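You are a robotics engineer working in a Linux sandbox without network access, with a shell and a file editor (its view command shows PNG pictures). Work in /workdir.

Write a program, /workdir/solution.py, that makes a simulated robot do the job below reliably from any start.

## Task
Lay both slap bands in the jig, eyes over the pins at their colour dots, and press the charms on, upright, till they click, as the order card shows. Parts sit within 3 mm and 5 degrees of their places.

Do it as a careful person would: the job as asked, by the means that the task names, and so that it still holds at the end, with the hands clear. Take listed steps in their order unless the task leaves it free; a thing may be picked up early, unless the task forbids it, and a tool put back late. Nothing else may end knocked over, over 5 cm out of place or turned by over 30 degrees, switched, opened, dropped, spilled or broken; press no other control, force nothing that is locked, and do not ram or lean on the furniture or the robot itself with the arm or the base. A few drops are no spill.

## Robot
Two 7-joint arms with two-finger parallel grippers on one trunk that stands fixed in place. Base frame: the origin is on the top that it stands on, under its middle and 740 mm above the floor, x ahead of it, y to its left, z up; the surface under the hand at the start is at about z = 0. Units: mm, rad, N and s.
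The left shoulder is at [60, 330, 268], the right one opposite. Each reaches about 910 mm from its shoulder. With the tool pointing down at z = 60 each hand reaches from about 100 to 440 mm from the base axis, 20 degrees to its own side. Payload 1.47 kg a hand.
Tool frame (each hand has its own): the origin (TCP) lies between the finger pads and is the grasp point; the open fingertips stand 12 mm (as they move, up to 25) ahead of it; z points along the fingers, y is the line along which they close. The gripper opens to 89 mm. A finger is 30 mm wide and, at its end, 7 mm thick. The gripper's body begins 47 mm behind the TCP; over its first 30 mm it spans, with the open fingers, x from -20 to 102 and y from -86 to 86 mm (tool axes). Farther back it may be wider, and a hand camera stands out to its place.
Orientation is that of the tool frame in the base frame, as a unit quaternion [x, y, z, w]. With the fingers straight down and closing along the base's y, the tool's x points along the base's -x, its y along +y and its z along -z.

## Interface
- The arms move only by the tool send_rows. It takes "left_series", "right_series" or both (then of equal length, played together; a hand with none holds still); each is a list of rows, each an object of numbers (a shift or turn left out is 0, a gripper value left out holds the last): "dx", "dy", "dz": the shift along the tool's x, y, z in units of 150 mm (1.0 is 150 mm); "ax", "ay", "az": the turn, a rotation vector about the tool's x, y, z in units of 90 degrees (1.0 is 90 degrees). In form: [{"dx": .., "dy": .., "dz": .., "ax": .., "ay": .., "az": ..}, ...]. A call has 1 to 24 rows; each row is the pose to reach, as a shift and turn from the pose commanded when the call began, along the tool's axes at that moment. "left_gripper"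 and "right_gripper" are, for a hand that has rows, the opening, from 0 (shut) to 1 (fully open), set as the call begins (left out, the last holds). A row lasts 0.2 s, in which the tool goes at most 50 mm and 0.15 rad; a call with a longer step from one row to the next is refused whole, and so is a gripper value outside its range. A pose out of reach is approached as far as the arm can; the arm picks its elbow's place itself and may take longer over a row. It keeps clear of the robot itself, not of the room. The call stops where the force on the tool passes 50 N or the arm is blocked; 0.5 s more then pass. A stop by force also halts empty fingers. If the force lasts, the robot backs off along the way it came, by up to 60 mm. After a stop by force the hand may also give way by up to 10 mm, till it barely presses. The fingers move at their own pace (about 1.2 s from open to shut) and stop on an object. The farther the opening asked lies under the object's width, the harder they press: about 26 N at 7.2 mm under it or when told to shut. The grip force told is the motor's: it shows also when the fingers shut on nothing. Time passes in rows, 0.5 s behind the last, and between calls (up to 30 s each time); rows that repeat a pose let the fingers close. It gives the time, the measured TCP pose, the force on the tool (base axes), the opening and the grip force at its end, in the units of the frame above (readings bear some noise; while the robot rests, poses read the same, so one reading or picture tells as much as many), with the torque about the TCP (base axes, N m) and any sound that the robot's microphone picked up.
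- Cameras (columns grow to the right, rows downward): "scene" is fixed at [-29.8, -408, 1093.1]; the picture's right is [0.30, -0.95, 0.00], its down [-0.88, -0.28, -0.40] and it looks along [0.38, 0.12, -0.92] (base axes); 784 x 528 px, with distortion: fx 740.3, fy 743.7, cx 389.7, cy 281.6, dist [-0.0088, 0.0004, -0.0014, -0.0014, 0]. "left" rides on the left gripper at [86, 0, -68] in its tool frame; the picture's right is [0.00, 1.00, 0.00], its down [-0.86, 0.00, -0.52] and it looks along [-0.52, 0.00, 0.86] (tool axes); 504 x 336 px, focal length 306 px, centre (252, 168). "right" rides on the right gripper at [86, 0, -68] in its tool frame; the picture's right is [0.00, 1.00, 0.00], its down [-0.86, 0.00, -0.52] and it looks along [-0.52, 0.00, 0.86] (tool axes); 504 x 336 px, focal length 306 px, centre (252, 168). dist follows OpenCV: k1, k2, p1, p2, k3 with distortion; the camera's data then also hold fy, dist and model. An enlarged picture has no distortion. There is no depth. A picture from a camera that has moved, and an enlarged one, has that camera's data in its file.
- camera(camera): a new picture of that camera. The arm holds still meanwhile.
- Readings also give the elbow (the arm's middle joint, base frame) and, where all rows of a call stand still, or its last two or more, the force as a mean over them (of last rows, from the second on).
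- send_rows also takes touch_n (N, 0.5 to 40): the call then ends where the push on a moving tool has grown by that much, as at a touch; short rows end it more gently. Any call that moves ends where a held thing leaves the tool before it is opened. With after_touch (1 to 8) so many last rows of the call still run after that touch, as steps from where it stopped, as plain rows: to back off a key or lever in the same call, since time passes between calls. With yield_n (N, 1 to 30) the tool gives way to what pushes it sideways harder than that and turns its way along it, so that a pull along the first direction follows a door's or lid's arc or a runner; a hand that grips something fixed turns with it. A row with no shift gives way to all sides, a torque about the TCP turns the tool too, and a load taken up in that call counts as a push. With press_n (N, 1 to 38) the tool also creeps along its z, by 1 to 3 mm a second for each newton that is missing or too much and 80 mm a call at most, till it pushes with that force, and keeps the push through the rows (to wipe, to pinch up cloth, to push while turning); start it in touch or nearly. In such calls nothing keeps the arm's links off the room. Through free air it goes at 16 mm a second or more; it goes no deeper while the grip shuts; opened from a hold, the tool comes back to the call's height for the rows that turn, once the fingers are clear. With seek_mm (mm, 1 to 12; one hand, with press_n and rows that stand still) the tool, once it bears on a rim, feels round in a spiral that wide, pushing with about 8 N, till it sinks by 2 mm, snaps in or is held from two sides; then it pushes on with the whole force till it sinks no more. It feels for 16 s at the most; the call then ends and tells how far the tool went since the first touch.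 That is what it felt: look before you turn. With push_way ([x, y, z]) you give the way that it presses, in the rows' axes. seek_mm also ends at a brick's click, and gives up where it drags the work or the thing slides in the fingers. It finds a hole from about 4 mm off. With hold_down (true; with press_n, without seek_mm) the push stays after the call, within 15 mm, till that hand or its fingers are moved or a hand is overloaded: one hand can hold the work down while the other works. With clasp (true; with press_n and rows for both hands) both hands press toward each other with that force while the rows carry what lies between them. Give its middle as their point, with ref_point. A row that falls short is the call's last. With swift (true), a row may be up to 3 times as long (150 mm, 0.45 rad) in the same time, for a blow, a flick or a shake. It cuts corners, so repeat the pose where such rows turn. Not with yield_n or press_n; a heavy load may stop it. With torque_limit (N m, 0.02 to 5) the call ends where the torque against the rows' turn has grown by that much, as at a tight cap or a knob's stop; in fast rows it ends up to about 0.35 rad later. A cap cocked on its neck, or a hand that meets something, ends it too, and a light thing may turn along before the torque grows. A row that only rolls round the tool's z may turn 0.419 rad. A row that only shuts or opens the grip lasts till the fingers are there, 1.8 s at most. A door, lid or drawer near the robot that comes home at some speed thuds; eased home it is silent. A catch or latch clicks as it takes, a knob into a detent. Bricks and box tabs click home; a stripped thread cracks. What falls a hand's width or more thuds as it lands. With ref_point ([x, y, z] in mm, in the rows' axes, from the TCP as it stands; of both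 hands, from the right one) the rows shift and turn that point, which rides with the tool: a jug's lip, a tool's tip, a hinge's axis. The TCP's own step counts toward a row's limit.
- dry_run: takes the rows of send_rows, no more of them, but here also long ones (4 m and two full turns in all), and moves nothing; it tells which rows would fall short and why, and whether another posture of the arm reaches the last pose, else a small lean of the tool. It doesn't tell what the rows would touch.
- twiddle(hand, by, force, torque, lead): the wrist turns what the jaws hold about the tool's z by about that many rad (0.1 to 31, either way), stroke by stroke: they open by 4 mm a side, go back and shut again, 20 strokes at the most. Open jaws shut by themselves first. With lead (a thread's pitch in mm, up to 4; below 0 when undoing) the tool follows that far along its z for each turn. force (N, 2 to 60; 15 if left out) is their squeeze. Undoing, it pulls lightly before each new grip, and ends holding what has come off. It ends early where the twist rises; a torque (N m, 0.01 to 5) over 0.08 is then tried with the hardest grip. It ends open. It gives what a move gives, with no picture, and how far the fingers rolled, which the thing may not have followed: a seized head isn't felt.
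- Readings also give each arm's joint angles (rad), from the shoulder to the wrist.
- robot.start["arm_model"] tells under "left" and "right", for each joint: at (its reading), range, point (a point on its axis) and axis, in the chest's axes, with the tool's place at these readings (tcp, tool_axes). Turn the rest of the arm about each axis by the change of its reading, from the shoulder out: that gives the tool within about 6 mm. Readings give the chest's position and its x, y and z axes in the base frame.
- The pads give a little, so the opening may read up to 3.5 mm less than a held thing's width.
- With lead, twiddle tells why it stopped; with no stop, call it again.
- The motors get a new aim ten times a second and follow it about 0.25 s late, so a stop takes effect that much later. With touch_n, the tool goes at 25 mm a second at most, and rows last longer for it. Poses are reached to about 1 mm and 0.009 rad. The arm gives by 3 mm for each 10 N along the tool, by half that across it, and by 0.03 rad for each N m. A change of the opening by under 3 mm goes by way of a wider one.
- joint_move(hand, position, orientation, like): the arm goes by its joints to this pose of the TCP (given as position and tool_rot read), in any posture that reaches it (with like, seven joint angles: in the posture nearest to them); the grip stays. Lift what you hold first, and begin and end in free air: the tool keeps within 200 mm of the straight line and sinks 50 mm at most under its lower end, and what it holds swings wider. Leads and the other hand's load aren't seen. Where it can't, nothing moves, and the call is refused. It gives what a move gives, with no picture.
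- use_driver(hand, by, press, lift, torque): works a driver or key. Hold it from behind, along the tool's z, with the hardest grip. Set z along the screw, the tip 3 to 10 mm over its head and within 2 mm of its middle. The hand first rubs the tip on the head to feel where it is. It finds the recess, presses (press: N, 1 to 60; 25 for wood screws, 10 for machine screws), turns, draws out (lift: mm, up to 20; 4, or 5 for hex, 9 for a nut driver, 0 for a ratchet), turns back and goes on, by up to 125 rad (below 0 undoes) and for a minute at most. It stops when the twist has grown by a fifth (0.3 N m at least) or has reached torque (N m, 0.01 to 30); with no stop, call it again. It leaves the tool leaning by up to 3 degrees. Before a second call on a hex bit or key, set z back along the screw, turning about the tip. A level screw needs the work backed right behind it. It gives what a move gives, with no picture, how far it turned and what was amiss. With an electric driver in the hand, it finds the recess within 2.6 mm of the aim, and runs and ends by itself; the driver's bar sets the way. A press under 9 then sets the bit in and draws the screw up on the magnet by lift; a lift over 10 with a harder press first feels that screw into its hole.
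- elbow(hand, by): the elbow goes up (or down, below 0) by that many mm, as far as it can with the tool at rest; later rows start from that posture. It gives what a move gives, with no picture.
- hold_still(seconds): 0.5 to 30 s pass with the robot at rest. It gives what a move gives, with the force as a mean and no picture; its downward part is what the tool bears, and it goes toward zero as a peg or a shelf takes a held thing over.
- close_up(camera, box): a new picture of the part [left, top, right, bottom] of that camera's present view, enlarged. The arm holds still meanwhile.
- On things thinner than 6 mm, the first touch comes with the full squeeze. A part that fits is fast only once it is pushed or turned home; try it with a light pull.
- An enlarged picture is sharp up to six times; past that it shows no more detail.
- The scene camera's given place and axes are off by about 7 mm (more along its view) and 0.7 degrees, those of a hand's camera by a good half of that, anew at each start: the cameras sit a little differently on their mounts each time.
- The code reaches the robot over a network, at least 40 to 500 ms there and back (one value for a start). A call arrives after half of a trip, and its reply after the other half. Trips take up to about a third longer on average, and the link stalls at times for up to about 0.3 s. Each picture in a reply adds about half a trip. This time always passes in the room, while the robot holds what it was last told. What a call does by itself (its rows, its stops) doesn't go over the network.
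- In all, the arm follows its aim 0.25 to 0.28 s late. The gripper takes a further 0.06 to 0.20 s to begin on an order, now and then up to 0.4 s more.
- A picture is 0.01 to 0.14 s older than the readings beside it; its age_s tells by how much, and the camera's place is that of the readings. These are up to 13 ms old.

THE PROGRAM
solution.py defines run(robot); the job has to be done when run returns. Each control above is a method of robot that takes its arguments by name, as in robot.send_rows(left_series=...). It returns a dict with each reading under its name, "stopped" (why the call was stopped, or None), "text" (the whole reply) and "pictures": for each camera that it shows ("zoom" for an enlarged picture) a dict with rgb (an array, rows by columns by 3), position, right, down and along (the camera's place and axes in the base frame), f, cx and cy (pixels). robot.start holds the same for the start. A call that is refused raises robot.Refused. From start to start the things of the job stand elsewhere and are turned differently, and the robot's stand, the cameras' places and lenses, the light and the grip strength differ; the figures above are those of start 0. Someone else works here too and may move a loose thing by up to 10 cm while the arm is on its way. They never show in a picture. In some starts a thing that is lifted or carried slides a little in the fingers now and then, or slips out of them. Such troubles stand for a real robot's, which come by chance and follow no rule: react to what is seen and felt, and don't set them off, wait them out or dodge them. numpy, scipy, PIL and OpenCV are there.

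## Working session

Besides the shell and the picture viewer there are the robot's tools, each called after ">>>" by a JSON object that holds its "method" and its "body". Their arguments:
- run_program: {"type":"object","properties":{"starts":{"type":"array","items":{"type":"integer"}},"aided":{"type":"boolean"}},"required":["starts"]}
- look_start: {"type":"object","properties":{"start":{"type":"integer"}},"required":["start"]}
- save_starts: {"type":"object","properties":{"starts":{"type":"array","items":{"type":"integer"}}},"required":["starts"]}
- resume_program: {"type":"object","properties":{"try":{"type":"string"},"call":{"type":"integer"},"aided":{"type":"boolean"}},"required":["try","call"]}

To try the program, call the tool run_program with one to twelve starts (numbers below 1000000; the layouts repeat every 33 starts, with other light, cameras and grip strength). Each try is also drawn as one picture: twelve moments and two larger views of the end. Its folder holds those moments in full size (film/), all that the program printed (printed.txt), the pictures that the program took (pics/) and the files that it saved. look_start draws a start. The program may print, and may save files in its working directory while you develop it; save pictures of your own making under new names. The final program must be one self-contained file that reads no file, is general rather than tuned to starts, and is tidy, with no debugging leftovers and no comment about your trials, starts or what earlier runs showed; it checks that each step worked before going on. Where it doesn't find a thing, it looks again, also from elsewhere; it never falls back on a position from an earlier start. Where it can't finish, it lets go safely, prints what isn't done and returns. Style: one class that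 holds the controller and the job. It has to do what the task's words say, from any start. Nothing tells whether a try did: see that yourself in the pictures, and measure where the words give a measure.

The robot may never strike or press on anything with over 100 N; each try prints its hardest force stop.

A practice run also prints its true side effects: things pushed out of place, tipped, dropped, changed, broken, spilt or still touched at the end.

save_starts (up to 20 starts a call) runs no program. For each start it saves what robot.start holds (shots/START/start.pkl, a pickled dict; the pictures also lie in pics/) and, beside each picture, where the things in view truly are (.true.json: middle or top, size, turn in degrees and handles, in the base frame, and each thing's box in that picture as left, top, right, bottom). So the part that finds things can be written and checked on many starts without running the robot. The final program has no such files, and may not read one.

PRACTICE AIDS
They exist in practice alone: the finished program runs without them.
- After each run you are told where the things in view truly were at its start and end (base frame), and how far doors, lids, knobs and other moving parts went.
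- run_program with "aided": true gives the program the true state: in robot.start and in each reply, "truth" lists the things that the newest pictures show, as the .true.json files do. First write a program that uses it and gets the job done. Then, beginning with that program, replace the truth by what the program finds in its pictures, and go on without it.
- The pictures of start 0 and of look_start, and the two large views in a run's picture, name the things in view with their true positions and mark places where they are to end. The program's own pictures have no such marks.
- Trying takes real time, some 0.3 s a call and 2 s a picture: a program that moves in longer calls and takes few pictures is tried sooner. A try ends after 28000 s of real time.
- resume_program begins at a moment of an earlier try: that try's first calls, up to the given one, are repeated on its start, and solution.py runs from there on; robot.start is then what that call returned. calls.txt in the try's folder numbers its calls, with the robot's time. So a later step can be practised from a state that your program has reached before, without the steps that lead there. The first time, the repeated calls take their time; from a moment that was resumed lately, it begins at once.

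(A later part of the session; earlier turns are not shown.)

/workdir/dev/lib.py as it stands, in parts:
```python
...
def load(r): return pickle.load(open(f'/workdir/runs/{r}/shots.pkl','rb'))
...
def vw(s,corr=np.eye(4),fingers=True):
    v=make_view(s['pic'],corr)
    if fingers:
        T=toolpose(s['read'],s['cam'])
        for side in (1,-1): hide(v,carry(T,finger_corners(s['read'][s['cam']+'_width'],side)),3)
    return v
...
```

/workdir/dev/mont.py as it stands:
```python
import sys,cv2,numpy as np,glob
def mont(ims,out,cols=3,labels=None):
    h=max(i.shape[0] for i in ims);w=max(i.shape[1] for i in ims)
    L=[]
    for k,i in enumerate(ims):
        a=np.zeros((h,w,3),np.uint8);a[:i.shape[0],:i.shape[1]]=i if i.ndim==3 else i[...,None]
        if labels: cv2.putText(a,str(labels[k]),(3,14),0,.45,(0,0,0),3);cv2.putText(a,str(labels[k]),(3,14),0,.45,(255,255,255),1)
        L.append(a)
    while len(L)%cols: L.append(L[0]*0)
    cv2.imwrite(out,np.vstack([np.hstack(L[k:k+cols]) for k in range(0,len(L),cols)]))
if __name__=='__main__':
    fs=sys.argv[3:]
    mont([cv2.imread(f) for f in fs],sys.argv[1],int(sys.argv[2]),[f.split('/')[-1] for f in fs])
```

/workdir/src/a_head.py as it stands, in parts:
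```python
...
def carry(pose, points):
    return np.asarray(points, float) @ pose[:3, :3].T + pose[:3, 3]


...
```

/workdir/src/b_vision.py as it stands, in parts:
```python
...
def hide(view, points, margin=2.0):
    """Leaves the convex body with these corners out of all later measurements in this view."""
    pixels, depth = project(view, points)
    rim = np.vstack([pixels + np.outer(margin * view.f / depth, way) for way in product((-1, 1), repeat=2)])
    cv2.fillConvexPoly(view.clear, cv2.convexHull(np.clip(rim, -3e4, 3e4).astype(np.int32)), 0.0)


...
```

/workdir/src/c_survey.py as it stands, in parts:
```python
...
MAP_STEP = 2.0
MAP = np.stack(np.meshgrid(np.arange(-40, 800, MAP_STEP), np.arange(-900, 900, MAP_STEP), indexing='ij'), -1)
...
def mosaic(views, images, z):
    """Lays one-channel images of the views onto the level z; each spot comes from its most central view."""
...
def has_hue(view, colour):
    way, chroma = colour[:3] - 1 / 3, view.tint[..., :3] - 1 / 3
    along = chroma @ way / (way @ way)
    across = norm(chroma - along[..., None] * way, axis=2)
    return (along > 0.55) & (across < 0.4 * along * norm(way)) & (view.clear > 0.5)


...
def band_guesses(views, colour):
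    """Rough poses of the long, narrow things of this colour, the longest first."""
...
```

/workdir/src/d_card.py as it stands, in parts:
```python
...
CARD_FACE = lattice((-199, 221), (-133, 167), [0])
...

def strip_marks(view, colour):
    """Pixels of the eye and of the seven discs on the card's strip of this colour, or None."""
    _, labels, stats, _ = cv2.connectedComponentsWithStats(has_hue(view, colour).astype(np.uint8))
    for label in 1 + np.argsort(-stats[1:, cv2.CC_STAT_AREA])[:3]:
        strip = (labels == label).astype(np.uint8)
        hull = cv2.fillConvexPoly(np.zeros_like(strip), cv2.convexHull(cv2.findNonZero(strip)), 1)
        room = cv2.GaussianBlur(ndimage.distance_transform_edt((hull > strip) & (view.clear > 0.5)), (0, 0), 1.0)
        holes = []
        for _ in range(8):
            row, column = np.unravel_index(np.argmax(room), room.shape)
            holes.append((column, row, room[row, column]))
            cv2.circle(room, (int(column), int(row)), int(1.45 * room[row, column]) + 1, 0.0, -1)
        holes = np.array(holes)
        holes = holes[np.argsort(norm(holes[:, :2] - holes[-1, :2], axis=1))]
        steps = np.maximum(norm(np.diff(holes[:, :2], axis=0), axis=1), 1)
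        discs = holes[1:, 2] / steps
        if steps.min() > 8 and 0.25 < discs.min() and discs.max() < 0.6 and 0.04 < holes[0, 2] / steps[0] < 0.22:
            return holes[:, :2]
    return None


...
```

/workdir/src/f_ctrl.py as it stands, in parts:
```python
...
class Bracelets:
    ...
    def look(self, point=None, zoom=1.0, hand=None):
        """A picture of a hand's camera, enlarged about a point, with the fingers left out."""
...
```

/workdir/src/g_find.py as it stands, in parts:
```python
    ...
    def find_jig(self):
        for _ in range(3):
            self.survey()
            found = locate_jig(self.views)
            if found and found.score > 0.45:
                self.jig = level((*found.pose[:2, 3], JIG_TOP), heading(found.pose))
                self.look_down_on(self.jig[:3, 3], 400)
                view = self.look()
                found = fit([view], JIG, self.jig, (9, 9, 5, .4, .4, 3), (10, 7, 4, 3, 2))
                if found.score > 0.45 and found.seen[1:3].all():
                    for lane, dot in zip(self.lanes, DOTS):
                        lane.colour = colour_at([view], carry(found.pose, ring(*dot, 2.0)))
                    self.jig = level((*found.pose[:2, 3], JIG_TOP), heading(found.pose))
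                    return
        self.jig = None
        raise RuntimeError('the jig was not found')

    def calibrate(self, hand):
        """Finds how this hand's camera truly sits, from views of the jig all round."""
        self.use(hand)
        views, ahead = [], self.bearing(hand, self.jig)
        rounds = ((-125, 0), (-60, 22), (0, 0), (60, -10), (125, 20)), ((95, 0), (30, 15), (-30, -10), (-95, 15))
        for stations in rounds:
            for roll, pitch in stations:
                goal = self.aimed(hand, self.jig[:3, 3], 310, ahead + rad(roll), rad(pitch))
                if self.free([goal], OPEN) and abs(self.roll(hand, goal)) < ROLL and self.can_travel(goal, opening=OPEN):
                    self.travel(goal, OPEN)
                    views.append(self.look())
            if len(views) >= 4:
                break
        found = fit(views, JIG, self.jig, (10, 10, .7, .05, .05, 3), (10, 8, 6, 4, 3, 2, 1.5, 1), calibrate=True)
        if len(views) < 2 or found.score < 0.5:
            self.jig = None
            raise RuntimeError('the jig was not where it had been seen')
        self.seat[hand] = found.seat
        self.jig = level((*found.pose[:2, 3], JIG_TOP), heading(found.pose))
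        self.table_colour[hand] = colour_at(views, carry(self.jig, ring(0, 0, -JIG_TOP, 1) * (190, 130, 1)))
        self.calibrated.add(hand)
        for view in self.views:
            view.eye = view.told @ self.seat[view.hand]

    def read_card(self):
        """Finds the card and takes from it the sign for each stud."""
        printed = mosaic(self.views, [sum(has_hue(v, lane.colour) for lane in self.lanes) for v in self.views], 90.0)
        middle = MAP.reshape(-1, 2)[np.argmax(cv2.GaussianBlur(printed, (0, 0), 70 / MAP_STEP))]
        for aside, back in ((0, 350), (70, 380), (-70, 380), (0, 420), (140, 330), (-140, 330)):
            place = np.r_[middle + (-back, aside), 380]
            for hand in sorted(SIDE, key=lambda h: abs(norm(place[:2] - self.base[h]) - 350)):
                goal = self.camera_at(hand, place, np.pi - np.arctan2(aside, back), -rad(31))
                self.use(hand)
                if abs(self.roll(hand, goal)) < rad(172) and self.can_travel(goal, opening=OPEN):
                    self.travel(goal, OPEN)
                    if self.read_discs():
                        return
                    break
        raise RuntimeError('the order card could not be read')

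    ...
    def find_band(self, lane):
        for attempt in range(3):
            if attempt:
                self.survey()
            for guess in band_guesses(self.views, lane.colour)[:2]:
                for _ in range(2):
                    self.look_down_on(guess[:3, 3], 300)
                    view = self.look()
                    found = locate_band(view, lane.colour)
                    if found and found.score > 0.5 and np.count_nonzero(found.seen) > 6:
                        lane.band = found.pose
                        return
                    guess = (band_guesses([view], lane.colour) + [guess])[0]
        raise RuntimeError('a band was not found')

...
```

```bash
        for distance, turn in ((210, np.pi / 2), (210, -np.pi / 2)):
            self.look_down_on(guess[:3, 3], distance, heading(self.jig) + turn + rad([0, 25, -25, 50, -50]))
            views.append(self.look())
        misses = []
        jig = fit(views, JIG, self.jig, (3, 3, 1, .15, .15, 1), (5, 3, 2, 1, .7))
        band = fit(views, BAND, jig.pose @ frame((0, lane.y, BAND_THICK)), (3, 3, 3, 2, 2, 2), (5, 3, 2, 1, .7))
        misses = carry(inv(jig.pose) @ band.pose, [(EYE_X, 0, 0), (108, 0, 0)]) - [(x, lane.y, BAND_THICK) for x in (EYE_X, 108)]
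        print('misses', misses.round(2).tolist())
        lane.done = bool(min(jig.score, band.score) > 0.45 and np.abs(misses).max() < 1.6)
        return lane.done

    # ------------------------------------------------------------ charms

    def obstacles(self, charm):
        others = self.spots[norm(self.spots[:, :2] - charm.pose[:2, 3], axis=1) > 20]
        others = others[norm(others[:, :2] - charm.pose[:2, 3], axis=1) < 60]
        return np.vstack([charm.clutter] + [disc_points(place, BOARD_TOP + CHARM_THICK) for place in others])

    def charm_grasp(self, charm, yaw, offset):
        """The tool pose that takes a charm with this yaw, the charm this far off the pads' middle."""
        middle = carry(charm.pose, (0, 0, -CHARM_THICK / 2))
        tips = middle[2] - 2.0 if tilt(charm.pose) < LEANING else max(middle[2] - 2.0, BOARD_TOP + 1.5)
        return tool((*middle[:2], tips + tip_reach(CHARM_WIDTH)), yaw) @ frame((-offset, 0, 0))

    def charm_plans(self, charm, slot, hands=SIDE):
        """Ways to take a flat charm and press it on this stud, with the fingers across the band."""
        if tilt(charm.pose) > LEANING:
            return
        seat, near_charm = self.slot_pose(slot), self.obstacles(charm)
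        near_stud = np.vstack([disc_points(carry(seat, (x, 0, 0)), seat[2, 3]) for x in (-28, 28)]
                              + [carry(self.jig, guide + lattice((-4, 0, 4), (-3.5, 3.5), [6])) for guide in GUIDES])
        folds = np.arange(charm.design.folds) * 2 * np.pi / charm.design.folds
        for fold, flip, skew, offset in product(folds, (0, np.pi), rad([0, 10, -10]), (0, 6, -6)):
            grasp = self.charm_grasp(charm, heading(charm.pose) + fold + flip + skew, offset)
            release = seat @ inv(level(charm.pose[:3, 3], heading(charm.pose) + fold)) @ grasp
            if underfoot(grasp, CHARM_OPENING, near_charm) or underfoot(release, CHARM_OPENING, near_stud, 0.5):
                continue
            for hand in hands:
                if self.within(hand, grasp, CHARM_OPENING) and self.within(hand, release, CHARM_OPENING):
                    yield Thing(hand=hand, grasp=grasp, release=release, slot=slot,
                                cost=abs(skew) * 4 + abs(offset) / 8)

    def relay_plans(self, charm, slot):
        """Ways to bring a charm to a free place on the table from which it can be pressed on."""
        obstacles = self.obstacles(charm)
        if tilt(charm.pose) > LEANING:
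            yaws = np.arctan2(charm.pose[1, 2], charm.pose[0, 2]) + rad([0, 180, 10, 190, -10, 170])
        else:
            yaws = rad(np.arange(0, 360, 15))
        for hand in SIDE:
            grasps = [(underfoot(grasp, CHARM_OPENING, obstacles) + abs(offset) / 10 + 0.01 * index, grasp)
                      for index, yaw in enumerate(yaws) for offset in (0, 7, -7)
                      for grasp in [self.charm_grasp(charm, yaw, offset)] if self.within(hand, grasp, CHARM_OPENING)]
            for cost, grasp in sorted(grasps, key=lambda entry: entry[0])[:4]:
                held = Thing(grasp=inv(grasp) @ charm.pose, points=RIM.parts[0].points, width=CHARM_WIDTH, opening=CHARM_OPENING)
                for _, release in zip(range(400), self.free_places(held, hand, (self.jig[:3, 3] + (380, 0, 0)) / 2)):
                    left = release @ held.grasp
                    after = Thing(design=charm.design, pose=level((*left[:2, 3], CHARM_THICK), heading(left)), clutter=np.empty((0, 3)))
                    if any(plan.cost < 0.8 for plan in self.charm_plans(after, slot)):
                        yield Thing(hand=hand, grasp=grasp, release=release, slot=None, cost=cost)
                        break

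    def plan_charm(self, charm, slots):
        plans = [plan for slot in slots for plan in self.charm_plans(charm, slot)]
        plan = self.choose(plans, CHARM_OPENING) or self.choose(self.relay_plans(charm, slots[0]), CHARM_OPENING)
        if plan is None:
            raise RuntimeError('no hand can take this charm')
        return plan

    def measure_charm(self, design, point):
        """The charm of this design near a point under the hand, or None."""
        view = self.look(point, 3.0)
        found = [c for c in recognise(view, self.designs, project(view, point)[1]) if c.design is design]
        if not found:
            return None
        charm = size_up(view, min(found, key=lambda c: norm(c.pixel - project(view, point)[0])))
        charm.clutter = self.clutter(view, charm.pose)
        return charm

    def bring_charm(self, charm, slots):
        """Takes a charm to one of these studs, by way of a free place if need be."""
        for _ in range(6):
            plan = self.plan_charm(charm, slots)
            above = raised(plan.grasp, HOVER - plan.grasp[2, 3])
            if 'model' not in vars(charm) or norm(turn_between(self.pose(), above)) > 0.5 or norm(self.pose()[:3, 3] - above[:3, 3]) > 30:
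                self.travel(above, CHARM_OPENING)
                place, charm = charm.pose[:3, 3], self.measure_charm(charm.design, charm.pose[:3, 3])
                if charm is None:
                    return self.search(place)
                continue
            self.take(charm.pose, RIM.parts[0].points, plan.grasp, CHARM_OPENING, CHARM_WIDTH)
            self.spots = self.spots[norm(self.spots[:, :2] - charm.pose[:2, 3], axis=1) > 20]
            if plan.slot:
                return self.press_charm(charm, plan)
            left = self.set_down(plan.release)
            charm = Thing(design=charm.design, pose=level((*left[:2, 3], CHARM_THICK), heading(left)), clutter=np.empty((0, 3)))
        raise RuntimeError('the charm could not be brought into a good grasp')

    def search(self, place):
        """Looks for charms round a place where one was expected."""
        self.look_down_on(place, 340)
        self.scan(self.look(), place)

    def press_charm(self, charm, plan):
        slot = plan.slot
        seated = plan.release
        for attempt in range(3):
            self.travel(raised(seated, 48))
            self.check_grip()
            guess = self.pose() @ self.held.grasp
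            view = self.look(guess[:3, 3], 4.0)
            found = fit([view], charm.model, guess, (2, 1, 1.5, 1.5, 2, 2), (2.0, 1.2, 0.7, 0.5, 0.4))
            print('held', likeness(view, found.pose @ charm.printed, charm.design))
            self.held.grasp = inv(self.tool_of(view)) @ found.pose
            stud = self.slot_pose(slot)
            view = self.look(carry(stud, (0, 0, -10)) + 30 * self.pose()[:3, 0], 1.6)
            hide(view, carry(found.pose, RIM.parts[0].points))
            for other in self.slots:
                if other.done:
                    hide(view, carry(self.slot_pose(other), RIM.parts[0].points), 1.0)
            band = fit([view], BAND, self.lane_pose(slot.lane), (2, 2, 1, .2, .2, .7), (4, 2.5, 1.5, 1, .7))
            if band.score < 0.4:
                self.jig = None
                raise RuntimeError('the band is no longer where it was laid')
            stud = band.pose @ frame((slot.x, 0, CHARM_THICK))
            fold = 2 * np.pi / charm.design.folds
            turn = np.round(wrap(heading(found.pose) - heading(stud)) / fold) * fold
            seated = level(stud[:3, 3], heading(stud) + turn) @ inv(self.held.grasp)
            self.move(raised(seated, 8), 15)
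            self.settle(raised(seated, 8), [self.held.grasp[:3, 3]], 0.5)
            self.snapped = False
            self.move(raised(seated, -5), 3, touch_n=14.0)
            if not self.snapped:
                self.play({self.hand: [self.pose()] * 3}, press_n=20.0, seek_mm=3.0)
            if self.snapped:
                break
        else:
            raise RuntimeError('the charm did not click')
        self.let_go()
        self.move(raised(seated, 48))
        view = self.look(stud[:3, 3], 3.5)
        found = fit([view], charm.model, level(stud[:3, 3], heading(stud) + turn), (2, 2, 2, 1, 1, 4), (2.0, 1.2, 0.7, 0.5, 0.4))
        print('seated', carry(inv(stud), found.pose[:3, 3]).round(2), np.degrees(wrap(heading(found.pose) - heading(stud), fold)).round(1))
        slot.done = True

    def next_charm(self, slots):
        """Deals with one charm that the order still needs."""
        wanted = [(charm, [slot for slot in slots if slot.design is charm.design]) for charm in self.charms]
        wanted = [entry for entry in wanted if entry[1]]
        if not wanted:
            for slot in slots:
                slot.failures += 1
            return self.survey(for_charms=True)
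        charm, slots = min(wanted, key=lambda entry: (norm(entry[0].pose[:2, 3] - self.base[self.hand]) > REACH[1],
                                                      norm(entry[0].pose[:2, 3] - self.jig[:2, 3])))
        self.charms = [other for other in self.charms if other is not charm]
        try:
            self.bring_charm(charm, slots)
        except RuntimeError:
            for slot in slots:
                slot.failures += 1
            raise

    # ------------------------------------------------------------ the whole job

    def step(self):
        """Does the next thing that is missing. Returns False when nothing is left that can be done."""
        lanes = [lane for lane in self.lanes if not lane.done and lane.failures < ATTEMPTS]
        slots = [slot for slot in self.slots if slot.lane.done and not slot.done and slot.failures < ATTEMPTS]
        if self.jig is None:
            self.find_jig()
        elif not self.slots:
            self.read_card()
        elif len(self.calibrated) < 2:
            self.calibrate(min(set(SIDE) - self.calibrated, key=lambda hand: hand != self.hand))
        elif self.table is None:
            self.map_table()
        elif lanes:
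            lanes[0].failures += 1
            self.lay_band(lanes[0])
        elif slots:
            self.next_charm(slots)
        else:
            return False
        return True

    def run(self):
        setbacks = 0
        while setbacks < 8:
            try:
                if not self.step():
                    break
            except (RuntimeError, self.robot.Refused) as trouble:
                print('Setback:', trouble)
                setbacks += 1
                self.recover()
        for hand in SIDE:
            self.park(hand)
        missing = [f'band {index + 1}' for index, lane in enumerate(self.lanes) if not lane.done]
        missing += [f'charm {index % 7 + 1} of band {index // 7 + 1}' for index, slot in enumerate(self.slots) if not slot.done]
        print('Not done: ' + ', '.join(missing) if missing else 'Both bands are laid and all charms are on.')


def run(robot):
    Bracelets(robot).run()
E
cat > dev/tail.py <<'E'


# ---- development recorder ----
import pickle as _pk, sys as _sys, time as _time, traceback as _tb
_log=None
def _six(T): return ' '.join(f'{v:.1f}' for v in [*T[:3,3]])+f' y{np.degrees(heading(T)):.2f} t{np.degrees(min(tilt(T),np.pi-tilt(T))):.1f}'
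class _Rec:
    def __init__(s,robot):
        s.r=robot;s.start=robot.start;s.Refused=robot.Refused;s.f=open('rec.pkl','wb');s.n=0;s.t0=_time.time();_pk.dump(('start',{},dict(robot.start)),s.f)
    def __getattr__(s,name):
        def call(**k):
            s.n+=1;st=[f.name for f in _tb.extract_stack()[:-1] if f.name not in('play','move','look','run','step','<genexpr>','<listcomp>')][-2:]
            try: r=getattr(s.r,name)(**k)
            except s.Refused as x:
                print(f'#{s.n} {name} REFUSED {x}');_pk.dump((name,k,str(x)),s.f);raise
            _pk.dump((name,k,{a:b for a,b in dict(r).items()}),s.f);s.f.flush()
            ex=[l[:260] for l in r['text'].split('\n') if l and not l.startswith(('time','left_','right_','chest','head')) and 'allow a turn' not in l]
            if name=='send_rows':
                o={a:b for a,b in k.items() if 'series' not in a}
                print(f"#{s.n} t{r['time']} {'/'.join(st)} "+' '.join(f"{h[0].upper()}{len(k[h+'_series'])} {r[h+'_position']} F{r[h+'_wrist_force']} w{r[h+'_width']}" for h in SIDE if h+'_series' in k),{a.split('_')[-1] if 'grip' in a else a:round(b,2) for a,b in o.items()} or '',ex or '')
            elif name=='dry_run':
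                if 'short' in r['text']: print(f'#{s.n} dry',ex)
            else: print(f"#{s.n} pic {'/'.join(st)} {k.get('camera')} {k.get('box')}")
            return r
        return call
_fit,_size=fit,size_up
def fit(views,model,*a,**k):
    r=_fit(views,model,*a,**k);who=_sys._getframe(1).f_code.co_name
    if who not in('fit_charm','size_up','read_design','<listcomp>','<genexpr>','locate_band','locate_jig'):
        print(f"   fit {who} {'JIG' if model is JIG else 'BAND' if model is BAND else 'charm'} {_six(r.pose)} d{np.round(carry(inv(a[0]),r.pose[:3,3]),1)} s{r.score:.2f} {np.round(r.agree,1).tolist()}"+(f' seat {_six(r.seat)}' if k.get('calibrate') else ''))
    return r
def size_up(view,charm):
    r=_size(view,charm);print(f"   charm {[d is charm.design for d in _job.designs].index(True)} {_six(r.pose)} s{r.score:.3f} rim{r.rim:.2f} k{r.printed[0,0]:.3f} {np.round(r.printed[:2,3],2)}");return r
def run(robot):
    global _job
    out=_sys.stdout;_sys.stdout=open('log.txt','w',buffering=1);t0=_time.time()
    try:
        _job=Bracelets(_Rec(robot));_job.run()
    except Exception:
        print(_tb.format_exc())
    print('real',round(_time.time()-t0),'sim',_job.now['time'])
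    _sys.stdout=out
    L=open('log.txt').read().split('\n');print('\n'.join(l[:150] for l in L[:-3] if l.startswith(('Setback','While')))[-500:]);print('\n'.join(L[-3:]))
E
cat > dev/build.sh <<'E'
#!/bin/bash
cd /workdir; cat src/[a-h]_*.py > solution.py
[ "$1" = final ] || cat dev/tail.py >> solution.py
python3 -c "import ast;ast.parse(open('solution.py').read())" && wc -l solution.py
E
chmod +x dev/build.sh; dev/build.sh; cat dev/mock0.py; cd dev; python3 - <<'E'
from lib import *
from truth import things
import time
seats=pickle.load(open('/workdir/dev/seats.pkl','rb'));cols=np.array([[.44,.24,.32,.43],[.19,.42,.39,.41]])
for s in [0,4,6,13,16,19,28,34]:
    S=load(f'010_start{s}');X=[x for x in S if x['tag']=='survey']
    j=[t for t in S[0]['read']['truth']+S[1]['read']['truth'] if 'jig' in t['name']][0]
    t=time.time();r=locate_jig([vw(x) for x in X])
    print(s,'jig',r.pose[:3,3]-[*j['centre'][:2],20],round(np.degrees(wrap(heading(r.pose)-rad(j['yaw']))),2),round(r.score,2),round(time.time()-t,1))
    V=[vw(x,seats[s,x['cam']]) for x in X]
    print('   ',[[six(g)[[0,1,5]] for g in band_guesses(V,c)] for c in cols])
    printed = mosaic(V, [sum(has_hue(v, c) for c in cols) for v in V], 90.0)
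    print('   ',MAP.reshape(-1, 2)[np.argmax(cv2.GaussianBlur(printed, (0, 0), 70 / MAP_STEP))])
E
```

```text
1408 solution.py
import pickle,json,sys,numpy as np,runpy,os
from scipy.spatial.transform import Rotation as Rot
class R:
    class Refused(Exception): pass
    def __init__(s,i):
        s.start=pickle.load(open(f'/workdir/shots/{i}/start.pkl','rb'));s.start['truth']=json.load(open(f'/workdir/shots/{i}/pics/000_scene.true.json'))['things'];s.now=dict(s.start)
    def send_rows(s,**k):
        s.now=dict(s.now);n=0
        for h in('left','right'):
            if h+'_series' in k:
                V=np.array([[r.get(x,0) for x in('dx','dy','dz','ax','ay','az')] for r in k[h+'_series']]);n=len(V);assert n<=24
                P=np.vstack([np.zeros(3),V[:,:3]*150]);Q=Rot.from_rotvec(np.vstack([np.zeros(3),V[:,3:]*np.pi/2]))
                d=np.linalg.norm(np.diff(P,axis=0),axis=1);w=(Q[:-1].inv()*Q[1:]).as_rotvec()
                assert d.max()<=50,d
                assert all(np.linalg.norm(x)<=.15 or (dd<1e-6 and np.linalg.norm(x[:2])<1e-6 and abs(x[2])<.419) for x,dd in zip(w,d)),w
                R0=Rot.from_quat(s.now[h+'_tool_rot']);s.now[h+'_position']=list(np.round(s.now[h+'_position']+R0.apply(P[-1]),1));s.now[h+'_tool_rot']=list((R0*Q[-1]).as_quat())
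        s.now['time']+=.2*n+.6;return s.now
    def hold_still(s,**k): return s.now
    def dry_run(s,**k): return dict(text='ok')
    def close_up(s,camera,box): return dict(pictures=dict(zoom=s.start['pictures'][camera]),truth=s.start['truth'])
os.chdir('/tmp');runpy.run_path('/workdir/solution.py')['run'](R(int(sys.argv[1])))
0 jig [-2.43 -1.63 -0.63] -0.05 0.73 8.0
    [[array([161.45,  45.18, 117.93])], [array([ 220.39, -534.95,   85.13])]]
    [ 610. -318.]
4 jig [-4.03 -2.72 -3.02] 0.25 0.68 10.0
    [[array([112.21,  39.06, 105.47])], [array([ 161.42, -451.02,   87.01])]]
    [ 600. -202.]
6 jig [-1.14  0.8   2.83] -0.25 0.86 15.4
    [[array([723.62, 354.05,  98.47]), array([185.62, 513.82, 107.4 ])], [array([113.08,   0.87,  91.91])]]
    [610. 358.]
13 jig [ -3.1   -2.71 -11.67] 0.75 0.81 15.3
    [[array([153.  , 517.15,  98.72])], [array([110.46,   0.85, 105.28])]]
    [594. 140.]
16 jig [ 1.14 -7.11 -2.74] 0.02 0.8 16.8
    [[array([221.47, 487.08,  86.81]), array([709.95, 383.41,  78.72])], [array([194.62, -52.99,  89.74])]]
    [592. 176.]
19 jig [-2.51  3.19  0.13] -0.22 0.9 9.8
    [[array([236.92, 296.91,  94.86])], [array([ 200.94, -369.76,   79.14])]]
    [ 602. -116.]
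28 jig [-0.25 -5.83 -7.04] 0.36 0.87 6.9
    [[array([121.1 , -74.53,  95.21])], [array([ 170.72, -566.57,  120.96])]]
    [ 606. -288.]
34 jig [-5.88  1.88 -0.82] 0.08 0.73 7.8
    [[array([215.39, 152.05, 110.83])], [array([ 182.18, -407.58,   97.55])]]
    [ 588. -250.]
```

```bash
cd /workdir; wc -l src/*.py dev/tail.py; python3 - <<'E'
s=open('src/g_find.py').read()
s=s.replace('''        printed = mosaic(self.views, [sum(has_hue(v, lane.colour) for lane in self.lanes) for v in self.views], 90.0)
        middle = MAP.reshape(-1, 2)[np.argmax(cv2.GaussianBlur(printed, (0, 0), 70 / MAP_STEP))]
''','''        middle = card_guess(self.views, [lane.colour for lane in self.lanes])
''')
s=s.replace('''            for guess in band_guesses(self.views, lane.colour)[:2]:
''','''            for view in self.views:
                hide(view, carry(self.card, CARD_FACE), 8)
            for guess in band_guesses(self.views, lane.colour)[:2]:
''')
s=s.replace('''                    view = self.look()
                    found = locate_band''','''                    view = self.look()
                    hide(view, carry(self.card, CARD_FACE), 8)
                    found = locate_band''')
open('src/g_find.py','w').write(s)
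s=open('src/d_card.py').read()
s=s.replace('''def strip_marks(''','''def card_guess(views, colours):
    """The place where most of the lanes' colours is seen."""
    printed = mosaic(views, [sum(has_hue(view, colour) for colour in colours) for view in views], 90.0)
    densest = MAP.reshape(-1, 2)[np.argmax(cv2.GaussianBlur(printed, (0, 0), 70 / MAP_STEP))]
    return np.average(MAP, (0, 1), printed * (norm((MAP - densest) * (2, 1), axis=2) < 300) + 1e-9)


def strip_marks(''')
open('src/d_card.py','w').write(s)
E
cd dev; python3 - <<'E'
from lib import *
cols=np.array([[.44,.24,.32,.43],[.19,.42,.39,.41]])
for s in [0,4,6,13,16,19,28,34]:
    S=load(f'010_start{s}');print(s,card_guess([vw(x) for x in S if x['tag']=='survey'],cols))
E
```

```text
  121 src/a_head.py
  151 src/b_vision.py
  110 src/c_survey.py
   96 src/d_card.py
  124 src/e_charm.py
  227 src/f_ctrl.py
  166 src/g_find.py
  370 src/h_job.py
   43 dev/tail.py
 1408 total
0 [ 608.41 -254.08]
4 [ 590.38 -157.65]
6 [612.23 286.85]
13 [592.11 187.5 ]
16 [598.02 240.55]
19 [601.57 -21.59]
28 [ 601.59 -241.99]
34 [ 574.68 -213.96]
```

```bash
cd /workdir; dev/build.sh
```

```text
1417 solution.py
```

>>> {"method": "run_program", "body": {"starts": [9]}}

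```text
start 9: the program ran to its end; ended at 751 s after 781 calls; force stops 0; side effects: none; picture: runs/011_start9/film.png
truly, at the start (base frame, mm): band jig middle [303.0, -150.0, 14.0], turned -90.0 degrees; slap band middle [214.0, 166.0, 18.0], turned -87.0 degrees; slap band middle [225.0, -472.0, 18.0], turned -93.0 degrees; heart charm middle [310.0, -581.0, 5.0], turned 81.0 degrees; letter m charm middle [535.0, 252.0, 5.0], turned 144.0 degrees; letter a charm middle [469.0, -535.0, 12.0], turned -1.0 degrees; letter m charm middle [357.0, 207.0, 12.0], turned -130.0 degrees; letter a charm middle [297.0, -496.0, 5.0], turned -110.0 degrees; letter n charm middle [485.0, -62.0, 5.0], turned -70.0 degrees; heart charm middle [492.0, -415.0, 12.0], turned 66.0 degrees; star charm middle [310.0, 141.0, 12.0], turned -87.0 degrees; letter b charm middle [447.0, -600.0, 9.0], turned 40.0 degrees; letter r charm middle [520.0, 77.0, 5.0], turned 46.0 degrees; letter a charm middle [421.0, -471.0, 12.0], turned -57.0 degrees; letter v charm middle [303.0, 208.0, 12.0], turned -64.0 degrees; letter o charm middle [412.0, -420.0, 12.0], turned -35.0 degrees
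truly, at the end (base frame, mm): band jig middle [302.0, -149.0, 14.0], turned -90.0 degrees; slap band middle [338.0, -150.0, 22.0], turned -90.0 degrees; slap band middle [267.0, -150.0, 22.0], turned -90.0 degrees; heart charm middle [338.0, -242.0, 28.0], turned -90.0 degrees; letter m charm middle [338.0, -158.0, 28.0], turned -90.0 degrees; letter a charm middle [267.0, -158.0, 28.0], turned -90.0 degrees; letter m charm middle [338.0, -102.0, 28.0], turned -90.0 degrees; letter a charm middle [338.0, -130.0, 28.0], turned -90.0 degrees; letter n charm middle [338.0, -214.0, 28.0], turned -90.0 degrees; heart charm middle [338.0, -74.0, 28.0], turned -90.0 degrees; star charm middle [267.0, -242.0, 28.0], turned -104.0 degrees; letter b charm middle [267.0, -102.0, 28.0], turned -90.0 degrees; letter r charm middle [267.0, -130.0, 28.0], turned -90.0 degrees; letter a charm middle [338.0, -186.0, 28.0], turned -90.0 degrees; letter v charm middle [267.0, -186.0, 28.0], turned -90.0 degrees; letter o charm middle [267.0, -214.0, 28.0], turned 90.0 degrees
Setback: the move ended early: stopped in row 4 (right hand): the held thing left the tool; the commanded pose is now the measured one
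Setback: the fingers came down on something
Setback: the move ended early: stopped in row 11 (left hand): the held thing left the tool; the commanded pose is now the measured one
Both bands are laid and all charms are on.
real 1829 sim 750.5
```

View /workdir/runs/011_start9/film.png

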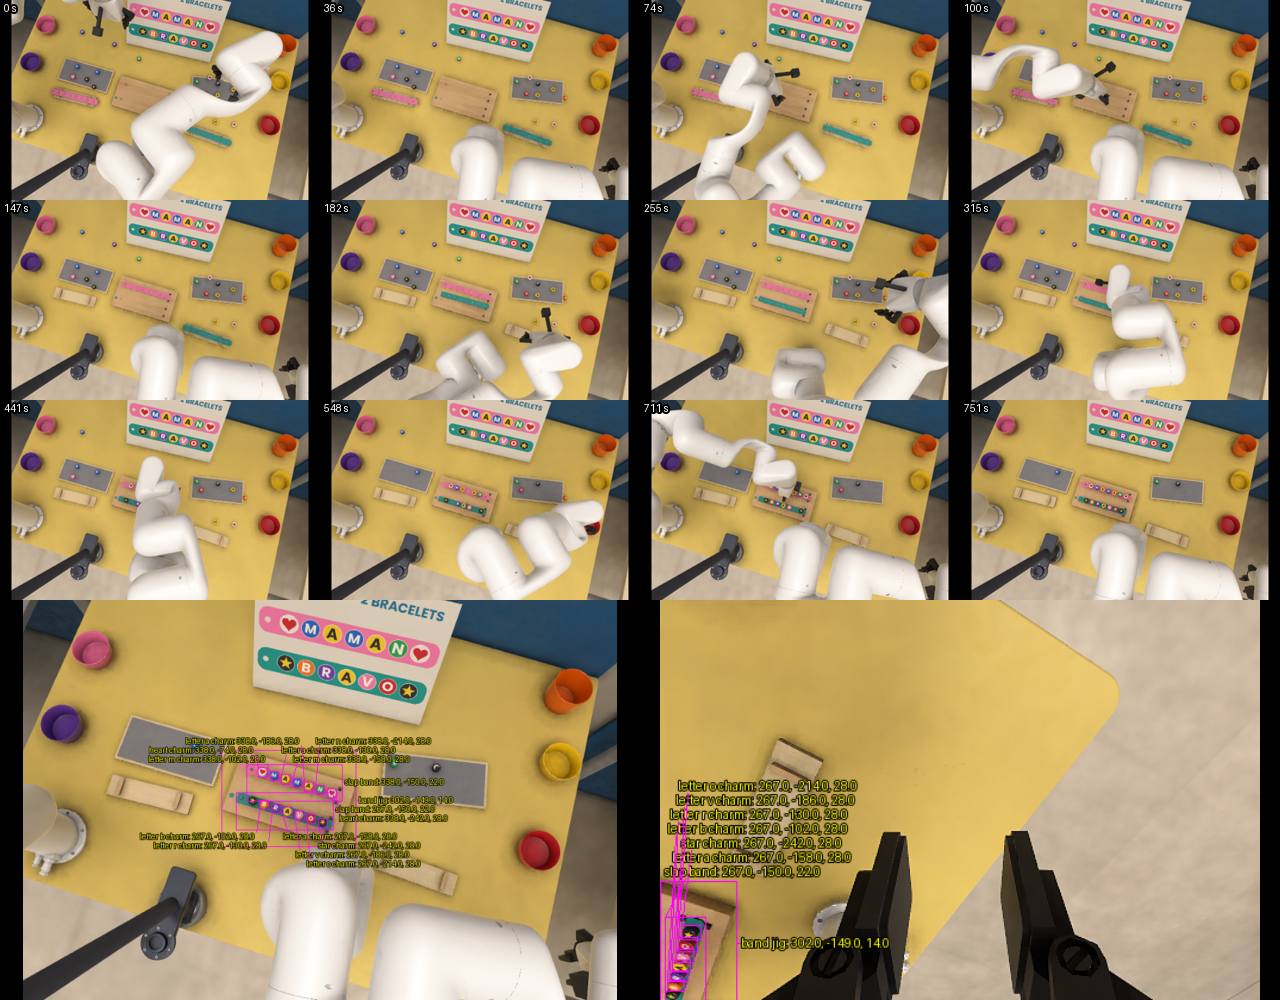

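```bash
cd /workdir/runs/011_start9; ls -la . | head -20; wc log.txt; grep -v " pic \| dry " log.txt | sed -n '1,400p' | grep -n "fit\|misses\|Setback\|take\|seat_band\|settle\|let_go" | cut -c1-210 | head -75
```

```text
total 169196
drwxr-xr-x  4 agent agent      4096 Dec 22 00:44 .
drwxr-xr-x 27 agent agent      4096 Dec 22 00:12 ..
-rw-r--r--  1 agent agent     16338 Jan  1  1970 calls.txt
drwxr-xr-x  2 agent agent      4096 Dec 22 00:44 film
-rw-r--r--  1 agent agent   1493106 Jan  1  1970 film.png
-rw-r--r--  1 agent agent     62582 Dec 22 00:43 log.txt
drwxr-xr-x  2 agent agent     20480 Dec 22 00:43 pics
-rw-r--r--  1 agent agent       378 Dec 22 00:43 printed.txt
-rw-r--r--  1 agent agent 171557673 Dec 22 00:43 rec.pkl
-rw-r--r--  1 agent agent     74260 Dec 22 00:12 solution.py
  798  9603 62582 log.txt
8:   fit find_jig JIG 300.9 -154.5 18.0 y-89.88 t0.2 d[ 8.2  2.4 -2. ] s0.95 [1.0, 1.0, 0.9, 0.8, 0.9, 1.0, 1.0]
20:   fit calibrate JIG 301.9 -149.8 19.8 y-89.21 t0.0 d[-4.7  1.  -0.2] s0.90 [0.8, 0.9, 0.9, 0.9, 0.9, 0.9, 1.0] seat -0.5 4.7 -3.6 y-0.25 t0.6
30:   fit calibrate JIG 301.6 -150.5 19.8 y-89.71 t0.0 d[ 0.7 -0.3 -0.2] s0.90 [0.9, 0.9, 0.9, 0.9, 0.9, 0.9, 0.9] seat -0.3 0.5 -1.1 y-0.10 t0.5
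33:   fit lay_band BAND 212.9 165.9 18.8 y-86.83 t1.3 d[-0.6  0.1  0.4] s0.86 [1.0, 0.7, 1.0, 1.0, 1.0, 1.0, 0.8, 0.5, 0.0]
34:#108 t116.6 lay_band/take L4 [211.4, 166.2, 52.0] F[0.0, 0.3, -0.4] w42.2 {'gripper': 0.47} 
35:#109 t117.7 take/settle L2 [213.3, 165.6, 51.9] F[-0.1, 0.7, 0.6] w42.2  
36:#110 t119.0 lay_band/take L3 [213.3, 165.1, 38.0] F[0.5, -0.2, -0.5] w42.2 {'touch_n': 5.0} 
37:#111 t121.2 take/grip L1 [213.3, 165.1, 38.0] F[0.2, -0.3, -0.2] w24.8 {'gripper': 0.19} 
38:#113 t124.3 seat_band/travel L12 [299.4, -144.4, 118.2] F[0.6, 0.6, -1.5] w24.8  
39:#116 t125.8 seat_band/travel L3 [302.0, -204.9, 115.8] F[0.2, -0.3, -0.4] w24.8  
40:   fit seat_band JIG 301.9 -150.6 20.8 y-89.83 t0.0 d[0.1 0.3 0.8] s0.97 [0.9, 1.0, 0.0, 1.0, 0.0, 0.0, 1.0]
41:#119 t127.8 seat_band/travel L3 [338.1, -148.2, 91.4] F[0.5, -0.8, -0.9] w24.8  
42:#120 t129.3 lay_band/seat_band L4 [336.9, -149.4, 52.7] F[-0.1, 0.6, -0.3] w24.8  
43:#121 t130.8 lay_band/seat_band L5 [337.5, -150.3, 45.6] F[0.2, 1.4, 1.2] w24.8 {'touch_n': 3.0} ["stopped in row 5 (left hand): the force on the tool changed by as much as was asked; the commanded pose now l
44:#122 t132.1 let_go/grip L1 [337.5, -150.2, 45.5] F[0.0, -0.3, -0.2] w41.8 {'gripper': 0.47} 
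45:#123 t133.3 lay_band/let_go L3 [336.8, -150.6, 70.9] F[-0.3, 0.6, -0.3] w41.8  
48:   fit band_lies_right JIG 301.8 -150.2 20.5 y-89.77 t0.1 d[-0.3  0.2  0.5] s0.92 [0.8, 1.0, 1.0, 0.9, 0.9, 0.9, 0.9]
49:   fit band_lies_right BAND 337.9 -149.6 24.0 y-89.66 t0.9 d[-0.4  0.1  0.5] s0.73 [1.0, 0.7, 1.0, 0.8, 0.7, 0.6, 0.7, 0.5, 0.7]
50:misses [[-0.39, -0.08, 0.05], [-0.39, 0.33, 0.95]]
55:   fit lay_band BAND 223.5 -471.6 20.6 y-92.07 t3.0 d[-0.4 -0.1  2.1] s0.99 [1.0, 0.0, 1.0, 0.9, 1.0, 1.0, 1.0, 1.0, 1.0]
56:#142 t156.7 lay_band/take R4 [223.1, -471.8, 54.2] F[-0.2, 0.1, 0.2] w41.6 {'gripper': 0.47} 
57:#143 t158.1 lay_band/take R4 [223.5, -471.6, 39.2] F[0.3, 0.5, -0.5] w41.6 {'touch_n': 5.0} 
58:#144 t160.1 take/grip R1 [223.9, -471.5, 39.4] F[0.4, 0.4, -0.3] w24.7 {'gripper': 0.19} 
59:#146 t163.2 seat_band/travel R12 [303.7, -155.0, 118.6] F[0.2, 0.3, 0.0] w24.7  
60:#149 t164.8 seat_band/travel R3 [301.9, -97.7, 116.4] F[-0.4, 0.5, -0.9] w24.7  
61:   fit seat_band JIG 301.8 -149.1 21.0 y-89.54 t0.0 d[-1.4  0.2  1. ] s0.94 [0.8, 1.0, 1.0, 0.0, 1.0, 0.0, 0.0]
62:#152 t166.6 seat_band/travel R3 [266.9, -150.7, 89.4] F[-0.8, 0.3, 0.3] w24.7  
63:#153 t168.0 lay_band/seat_band R4 [266.0, -149.1, 54.8] F[0.6, -0.5, 0.2] w24.7  
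64:#154 t169.0 seat_band/settle R2 [266.6, -149.8, 54.3] F[0.1, 0.2, -0.6] w24.7  
65:#155 t170.1 seat_band/settle R2 [265.8, -150.1, 53.2] F[0.0, 0.2, 0.2] w24.7  
66:#156 t171.3 seat_band/settle R2 [267.0, -149.4, 55.1] F[-0.2, 0.2, -0.7] w24.7  
67:#157 t172.3 seat_band/settle R2 [265.2, -149.8, 53.7] F[-1.1, 0.7, 0.3] w24.7  
68:#158 t173.4 seat_band/settle R2 [265.4, -149.9, 54.6] F[0.5, 0.5, -0.6] w24.7  
69:#159 t174.8 lay_band/seat_band R5 [267.1, -150.3, 50.3] F[0.1, -0.1, 0.0] w24.7 {'touch_n': 3.0} ["stopped in row 4 (right hand): the force on the tool changed by as much as was asked; the commanded pose now
70:#161 t176.4 seat_band/travel R4 [292.6, -156.0, 109.9] F[-0.1, 0.5, 0.6] w17.5  ['stopped in row 4 (right hand): the held thing left the tool; the commanded pose is now the measured one']
71:Setback: the move ended early: stopped in row 4 (right hand): the held thing left the tool; the commanded pose is now the measured one
83:   fit lay_band BAND 291.7 -152.8 27.0 y-88.02 t1.2 d[-0.6 -0.1  1.2] s1.00 [1.0, 0.0, 1.0, 1.0, 1.0, 1.0, 1.0, 1.0, 1.0]
84:#193 t210.3 lay_band/take R4 [292.4, -153.0, 59.9] F[-0.3, -0.3, 0.4] w41.6 {'gripper': 0.47} 
85:#194 t211.6 lay_band/take R3 [291.5, -154.3, 46.9] F[-0.6, -0.4, -0.7] w41.6 {'touch_n': 5.0} 
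86:#195 t213.8 take/grip R1 [291.5, -154.2, 47.0] F[0.2, 1.2, -0.1] w24.7 {'gripper': 0.19} 
87:#197 t215.3 seat_band/travel R4 [302.2, -157.3, 118.0] F[-0.3, 0.3, -1.6] w24.7  
88:#200 t216.9 seat_band/travel R3 [300.8, -96.0, 117.8] F[-0.6, 0.0, 0.0] w24.7  
89:   fit seat_band JIG 301.7 -149.0 20.9 y-89.45 t0.1 d[-1.5  0.   0.9] s0.95 [0.8, 1.0, 1.0, 0.0, 0.0, 0.0, 0.0]
90:#203 t218.7 seat_band/travel R3 [266.3, -152.8, 90.6] F[-0.4, -0.3, 0.0] w24.7  
91:#204 t220.5 lay_band/seat_band R4 [265.3, -151.5, 54.7] F[1.0, 0.5, -0.1] w24.7  
92:#205 t221.5 seat_band/settle R2 [265.4, -151.5, 54.9] F[0.3, 0.8, -0.6] w24.7  
93:#206 t223.2 lay_band/seat_band R5 [266.3, -151.0, 46.2] F[2.6, -0.2, 0.6] w24.7 {'touch_n': 3.0} 
94:#207 t224.4 let_go/grip R1 [265.7, -151.0, 45.3] F[-0.5, -0.4, 0.0] w42.0 {'gripper': 0.47} 
95:#208 t225.6 lay_band/let_go R3 [265.1, -150.7, 69.7] F[-1.1, 1.1, 0.8] w42.0  
98:   fit band_lies_right JIG 301.7 -149.2 20.2 y-89.32 t0.1 d[-1.3  0.   0.2] s0.79 [0.9, 0.7, 0.0, 0.8, 0.9, 0.8, 0.7]
99:   fit band_lies_right BAND 265.0 -149.3 23.9 y-89.30 t1.0 d[-0.3 -0.7  0.7] s0.91 [1.0, 0.0, 1.0, 0.8, 0.9, 0.8, 0.9, 1.0, 1.0]
100:misses [[-0.31, -0.7, 0.74], [-0.31, -0.63, 0.57]]
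135:#338 t303.9 bring_charm/take R3 [484.4, -63.6, 40.3] F[-0.3, 0.6, -0.7] w31.7 {'gripper': 0.36} 
136:#339 t305.2 bring_charm/take R3 [484.7, -62.4, 28.5] F[-0.1, 0.9, 0.3] w31.7 {'touch_n': 5.0} 
137:#340 t307.2 take/grip R1 [484.9, -62.4, 28.6] F[0.2, -0.5, -0.9] w20.3 {'gripper': 0.13} 
139:   fit press_charm charm 336.5 -216.1 78.3 y90.51 t0.5 d[-0.7  0.9  1.2] s0.98 [1.0, 1.0, 1.0]
141:   fit press_charm BAND 336.9 -149.2 23.4 y-89.15 t0.1 d[-1.1 -0.7  0.4] s0.96 [1.0, 0.0, 0.0, 0.0, 0.0, 0.8, 1.0, 1.0, 0.0]
143:#346 t312.8 press_charm/settle R2 [337.3, -214.0, 60.8] F[-0.4, 0.4, 0.5] w20.3  
145:#348 t316.6 let_go/grip R1 [338.0, -214.1, 51.6] F[0.5, -0.1, 0.1] w32.2 {'gripper': 0.36} 
146:#349 t317.9 press_charm/let_go R3 [338.0, -213.3, 76.9] F[1.0, 0.4, 0.1] w32.2  
148:   fit press_charm charm 338.0 -213.4 33.7 y90.76 t0.4 d[-0.2 -0.1  0.2] s0.86 [1.0, 1.0, 0.6]
152:#357 t324.4 bring_charm/take R3 [284.3, 94.4, 49.1] F[-0.6, -0.2, -0.4] w32.2 {'gripper': 0.36} 
153:#358 t325.8 bring_charm/take R3 [284.5, 96.2, 35.2] F[-0.2, 0.5, 0.0] w32.2 {'touch_n': 5.0} 
154:#359 t327.6 take/grip R1 [284.5, 96.2, 35.4] F[-0.4, 0.3, 0.2] w20.0 {'gripper': 0.13} 
156:   fit press_charm charm 264.3 -76.8 81.5 y125.54 t0.8 d[-0.6  1.6 -1. ] s0.97 [0.9, 1.0, 1.0]
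158:   fit press_charm BAND 266.1 -149.9 23.0 y-89.22 t0.0 d[-0.7  0.5 -0. ] s0.91 [1.0, 0.7, 1.0, 0.0, 0.0, 0.0, 0.0, 0.0, 0.0]
160:#365 t332.8 press_charm/settle R2 [265.6, -72.3, 60.9] F[0.5, -0.1, 1.0] w20.0  
161:#366 t333.9 press_charm/settle R2 [264.3, -72.6, 59.9] F[-0.2, 0.1, 0.6] w20.0  
163:#368 t337.4 let_go/grip R1 [264.1, -72.7, 51.6] F[0.1, -0.1, -0.1] w31.9 {'gripper': 0.36} 
164:#369 t338.7 press_charm/let_go R3 [264.4, -72.2, 76.7] F[0.8, -0.7, -0.2] w31.9  
166:   fit press_charm charm 265.2 -73.8 33.1 y126.12 t0.4 d[ 0.  -0.2  0.2] s0.93 [1.0, 1.0, 0.8]
170:#377 t347.3 bring_charm/take R3 [411.7, -418.9, 50.3] F[-0.4, 0.5, -0.2] w31.9 {'gripper': 0.36} 
171:#378 t348.6 bring_charm/take R4 [411.2, -419.4, 41.4] F[0.0, 0.7, 0.9] w31.9 {'touch_n': 5.0} ["stopped in row 4 (right hand): the force on the tool changed by as much as was asked; the commanded pose now l
172:Setback: the fingers came down on something
176:#385 t356.7 bring_charm/take R3 [307.8, 146.8, 48.0] F[-0.4, 0.4, -0.5] w31.9 {'gripper': 0.36} 
```

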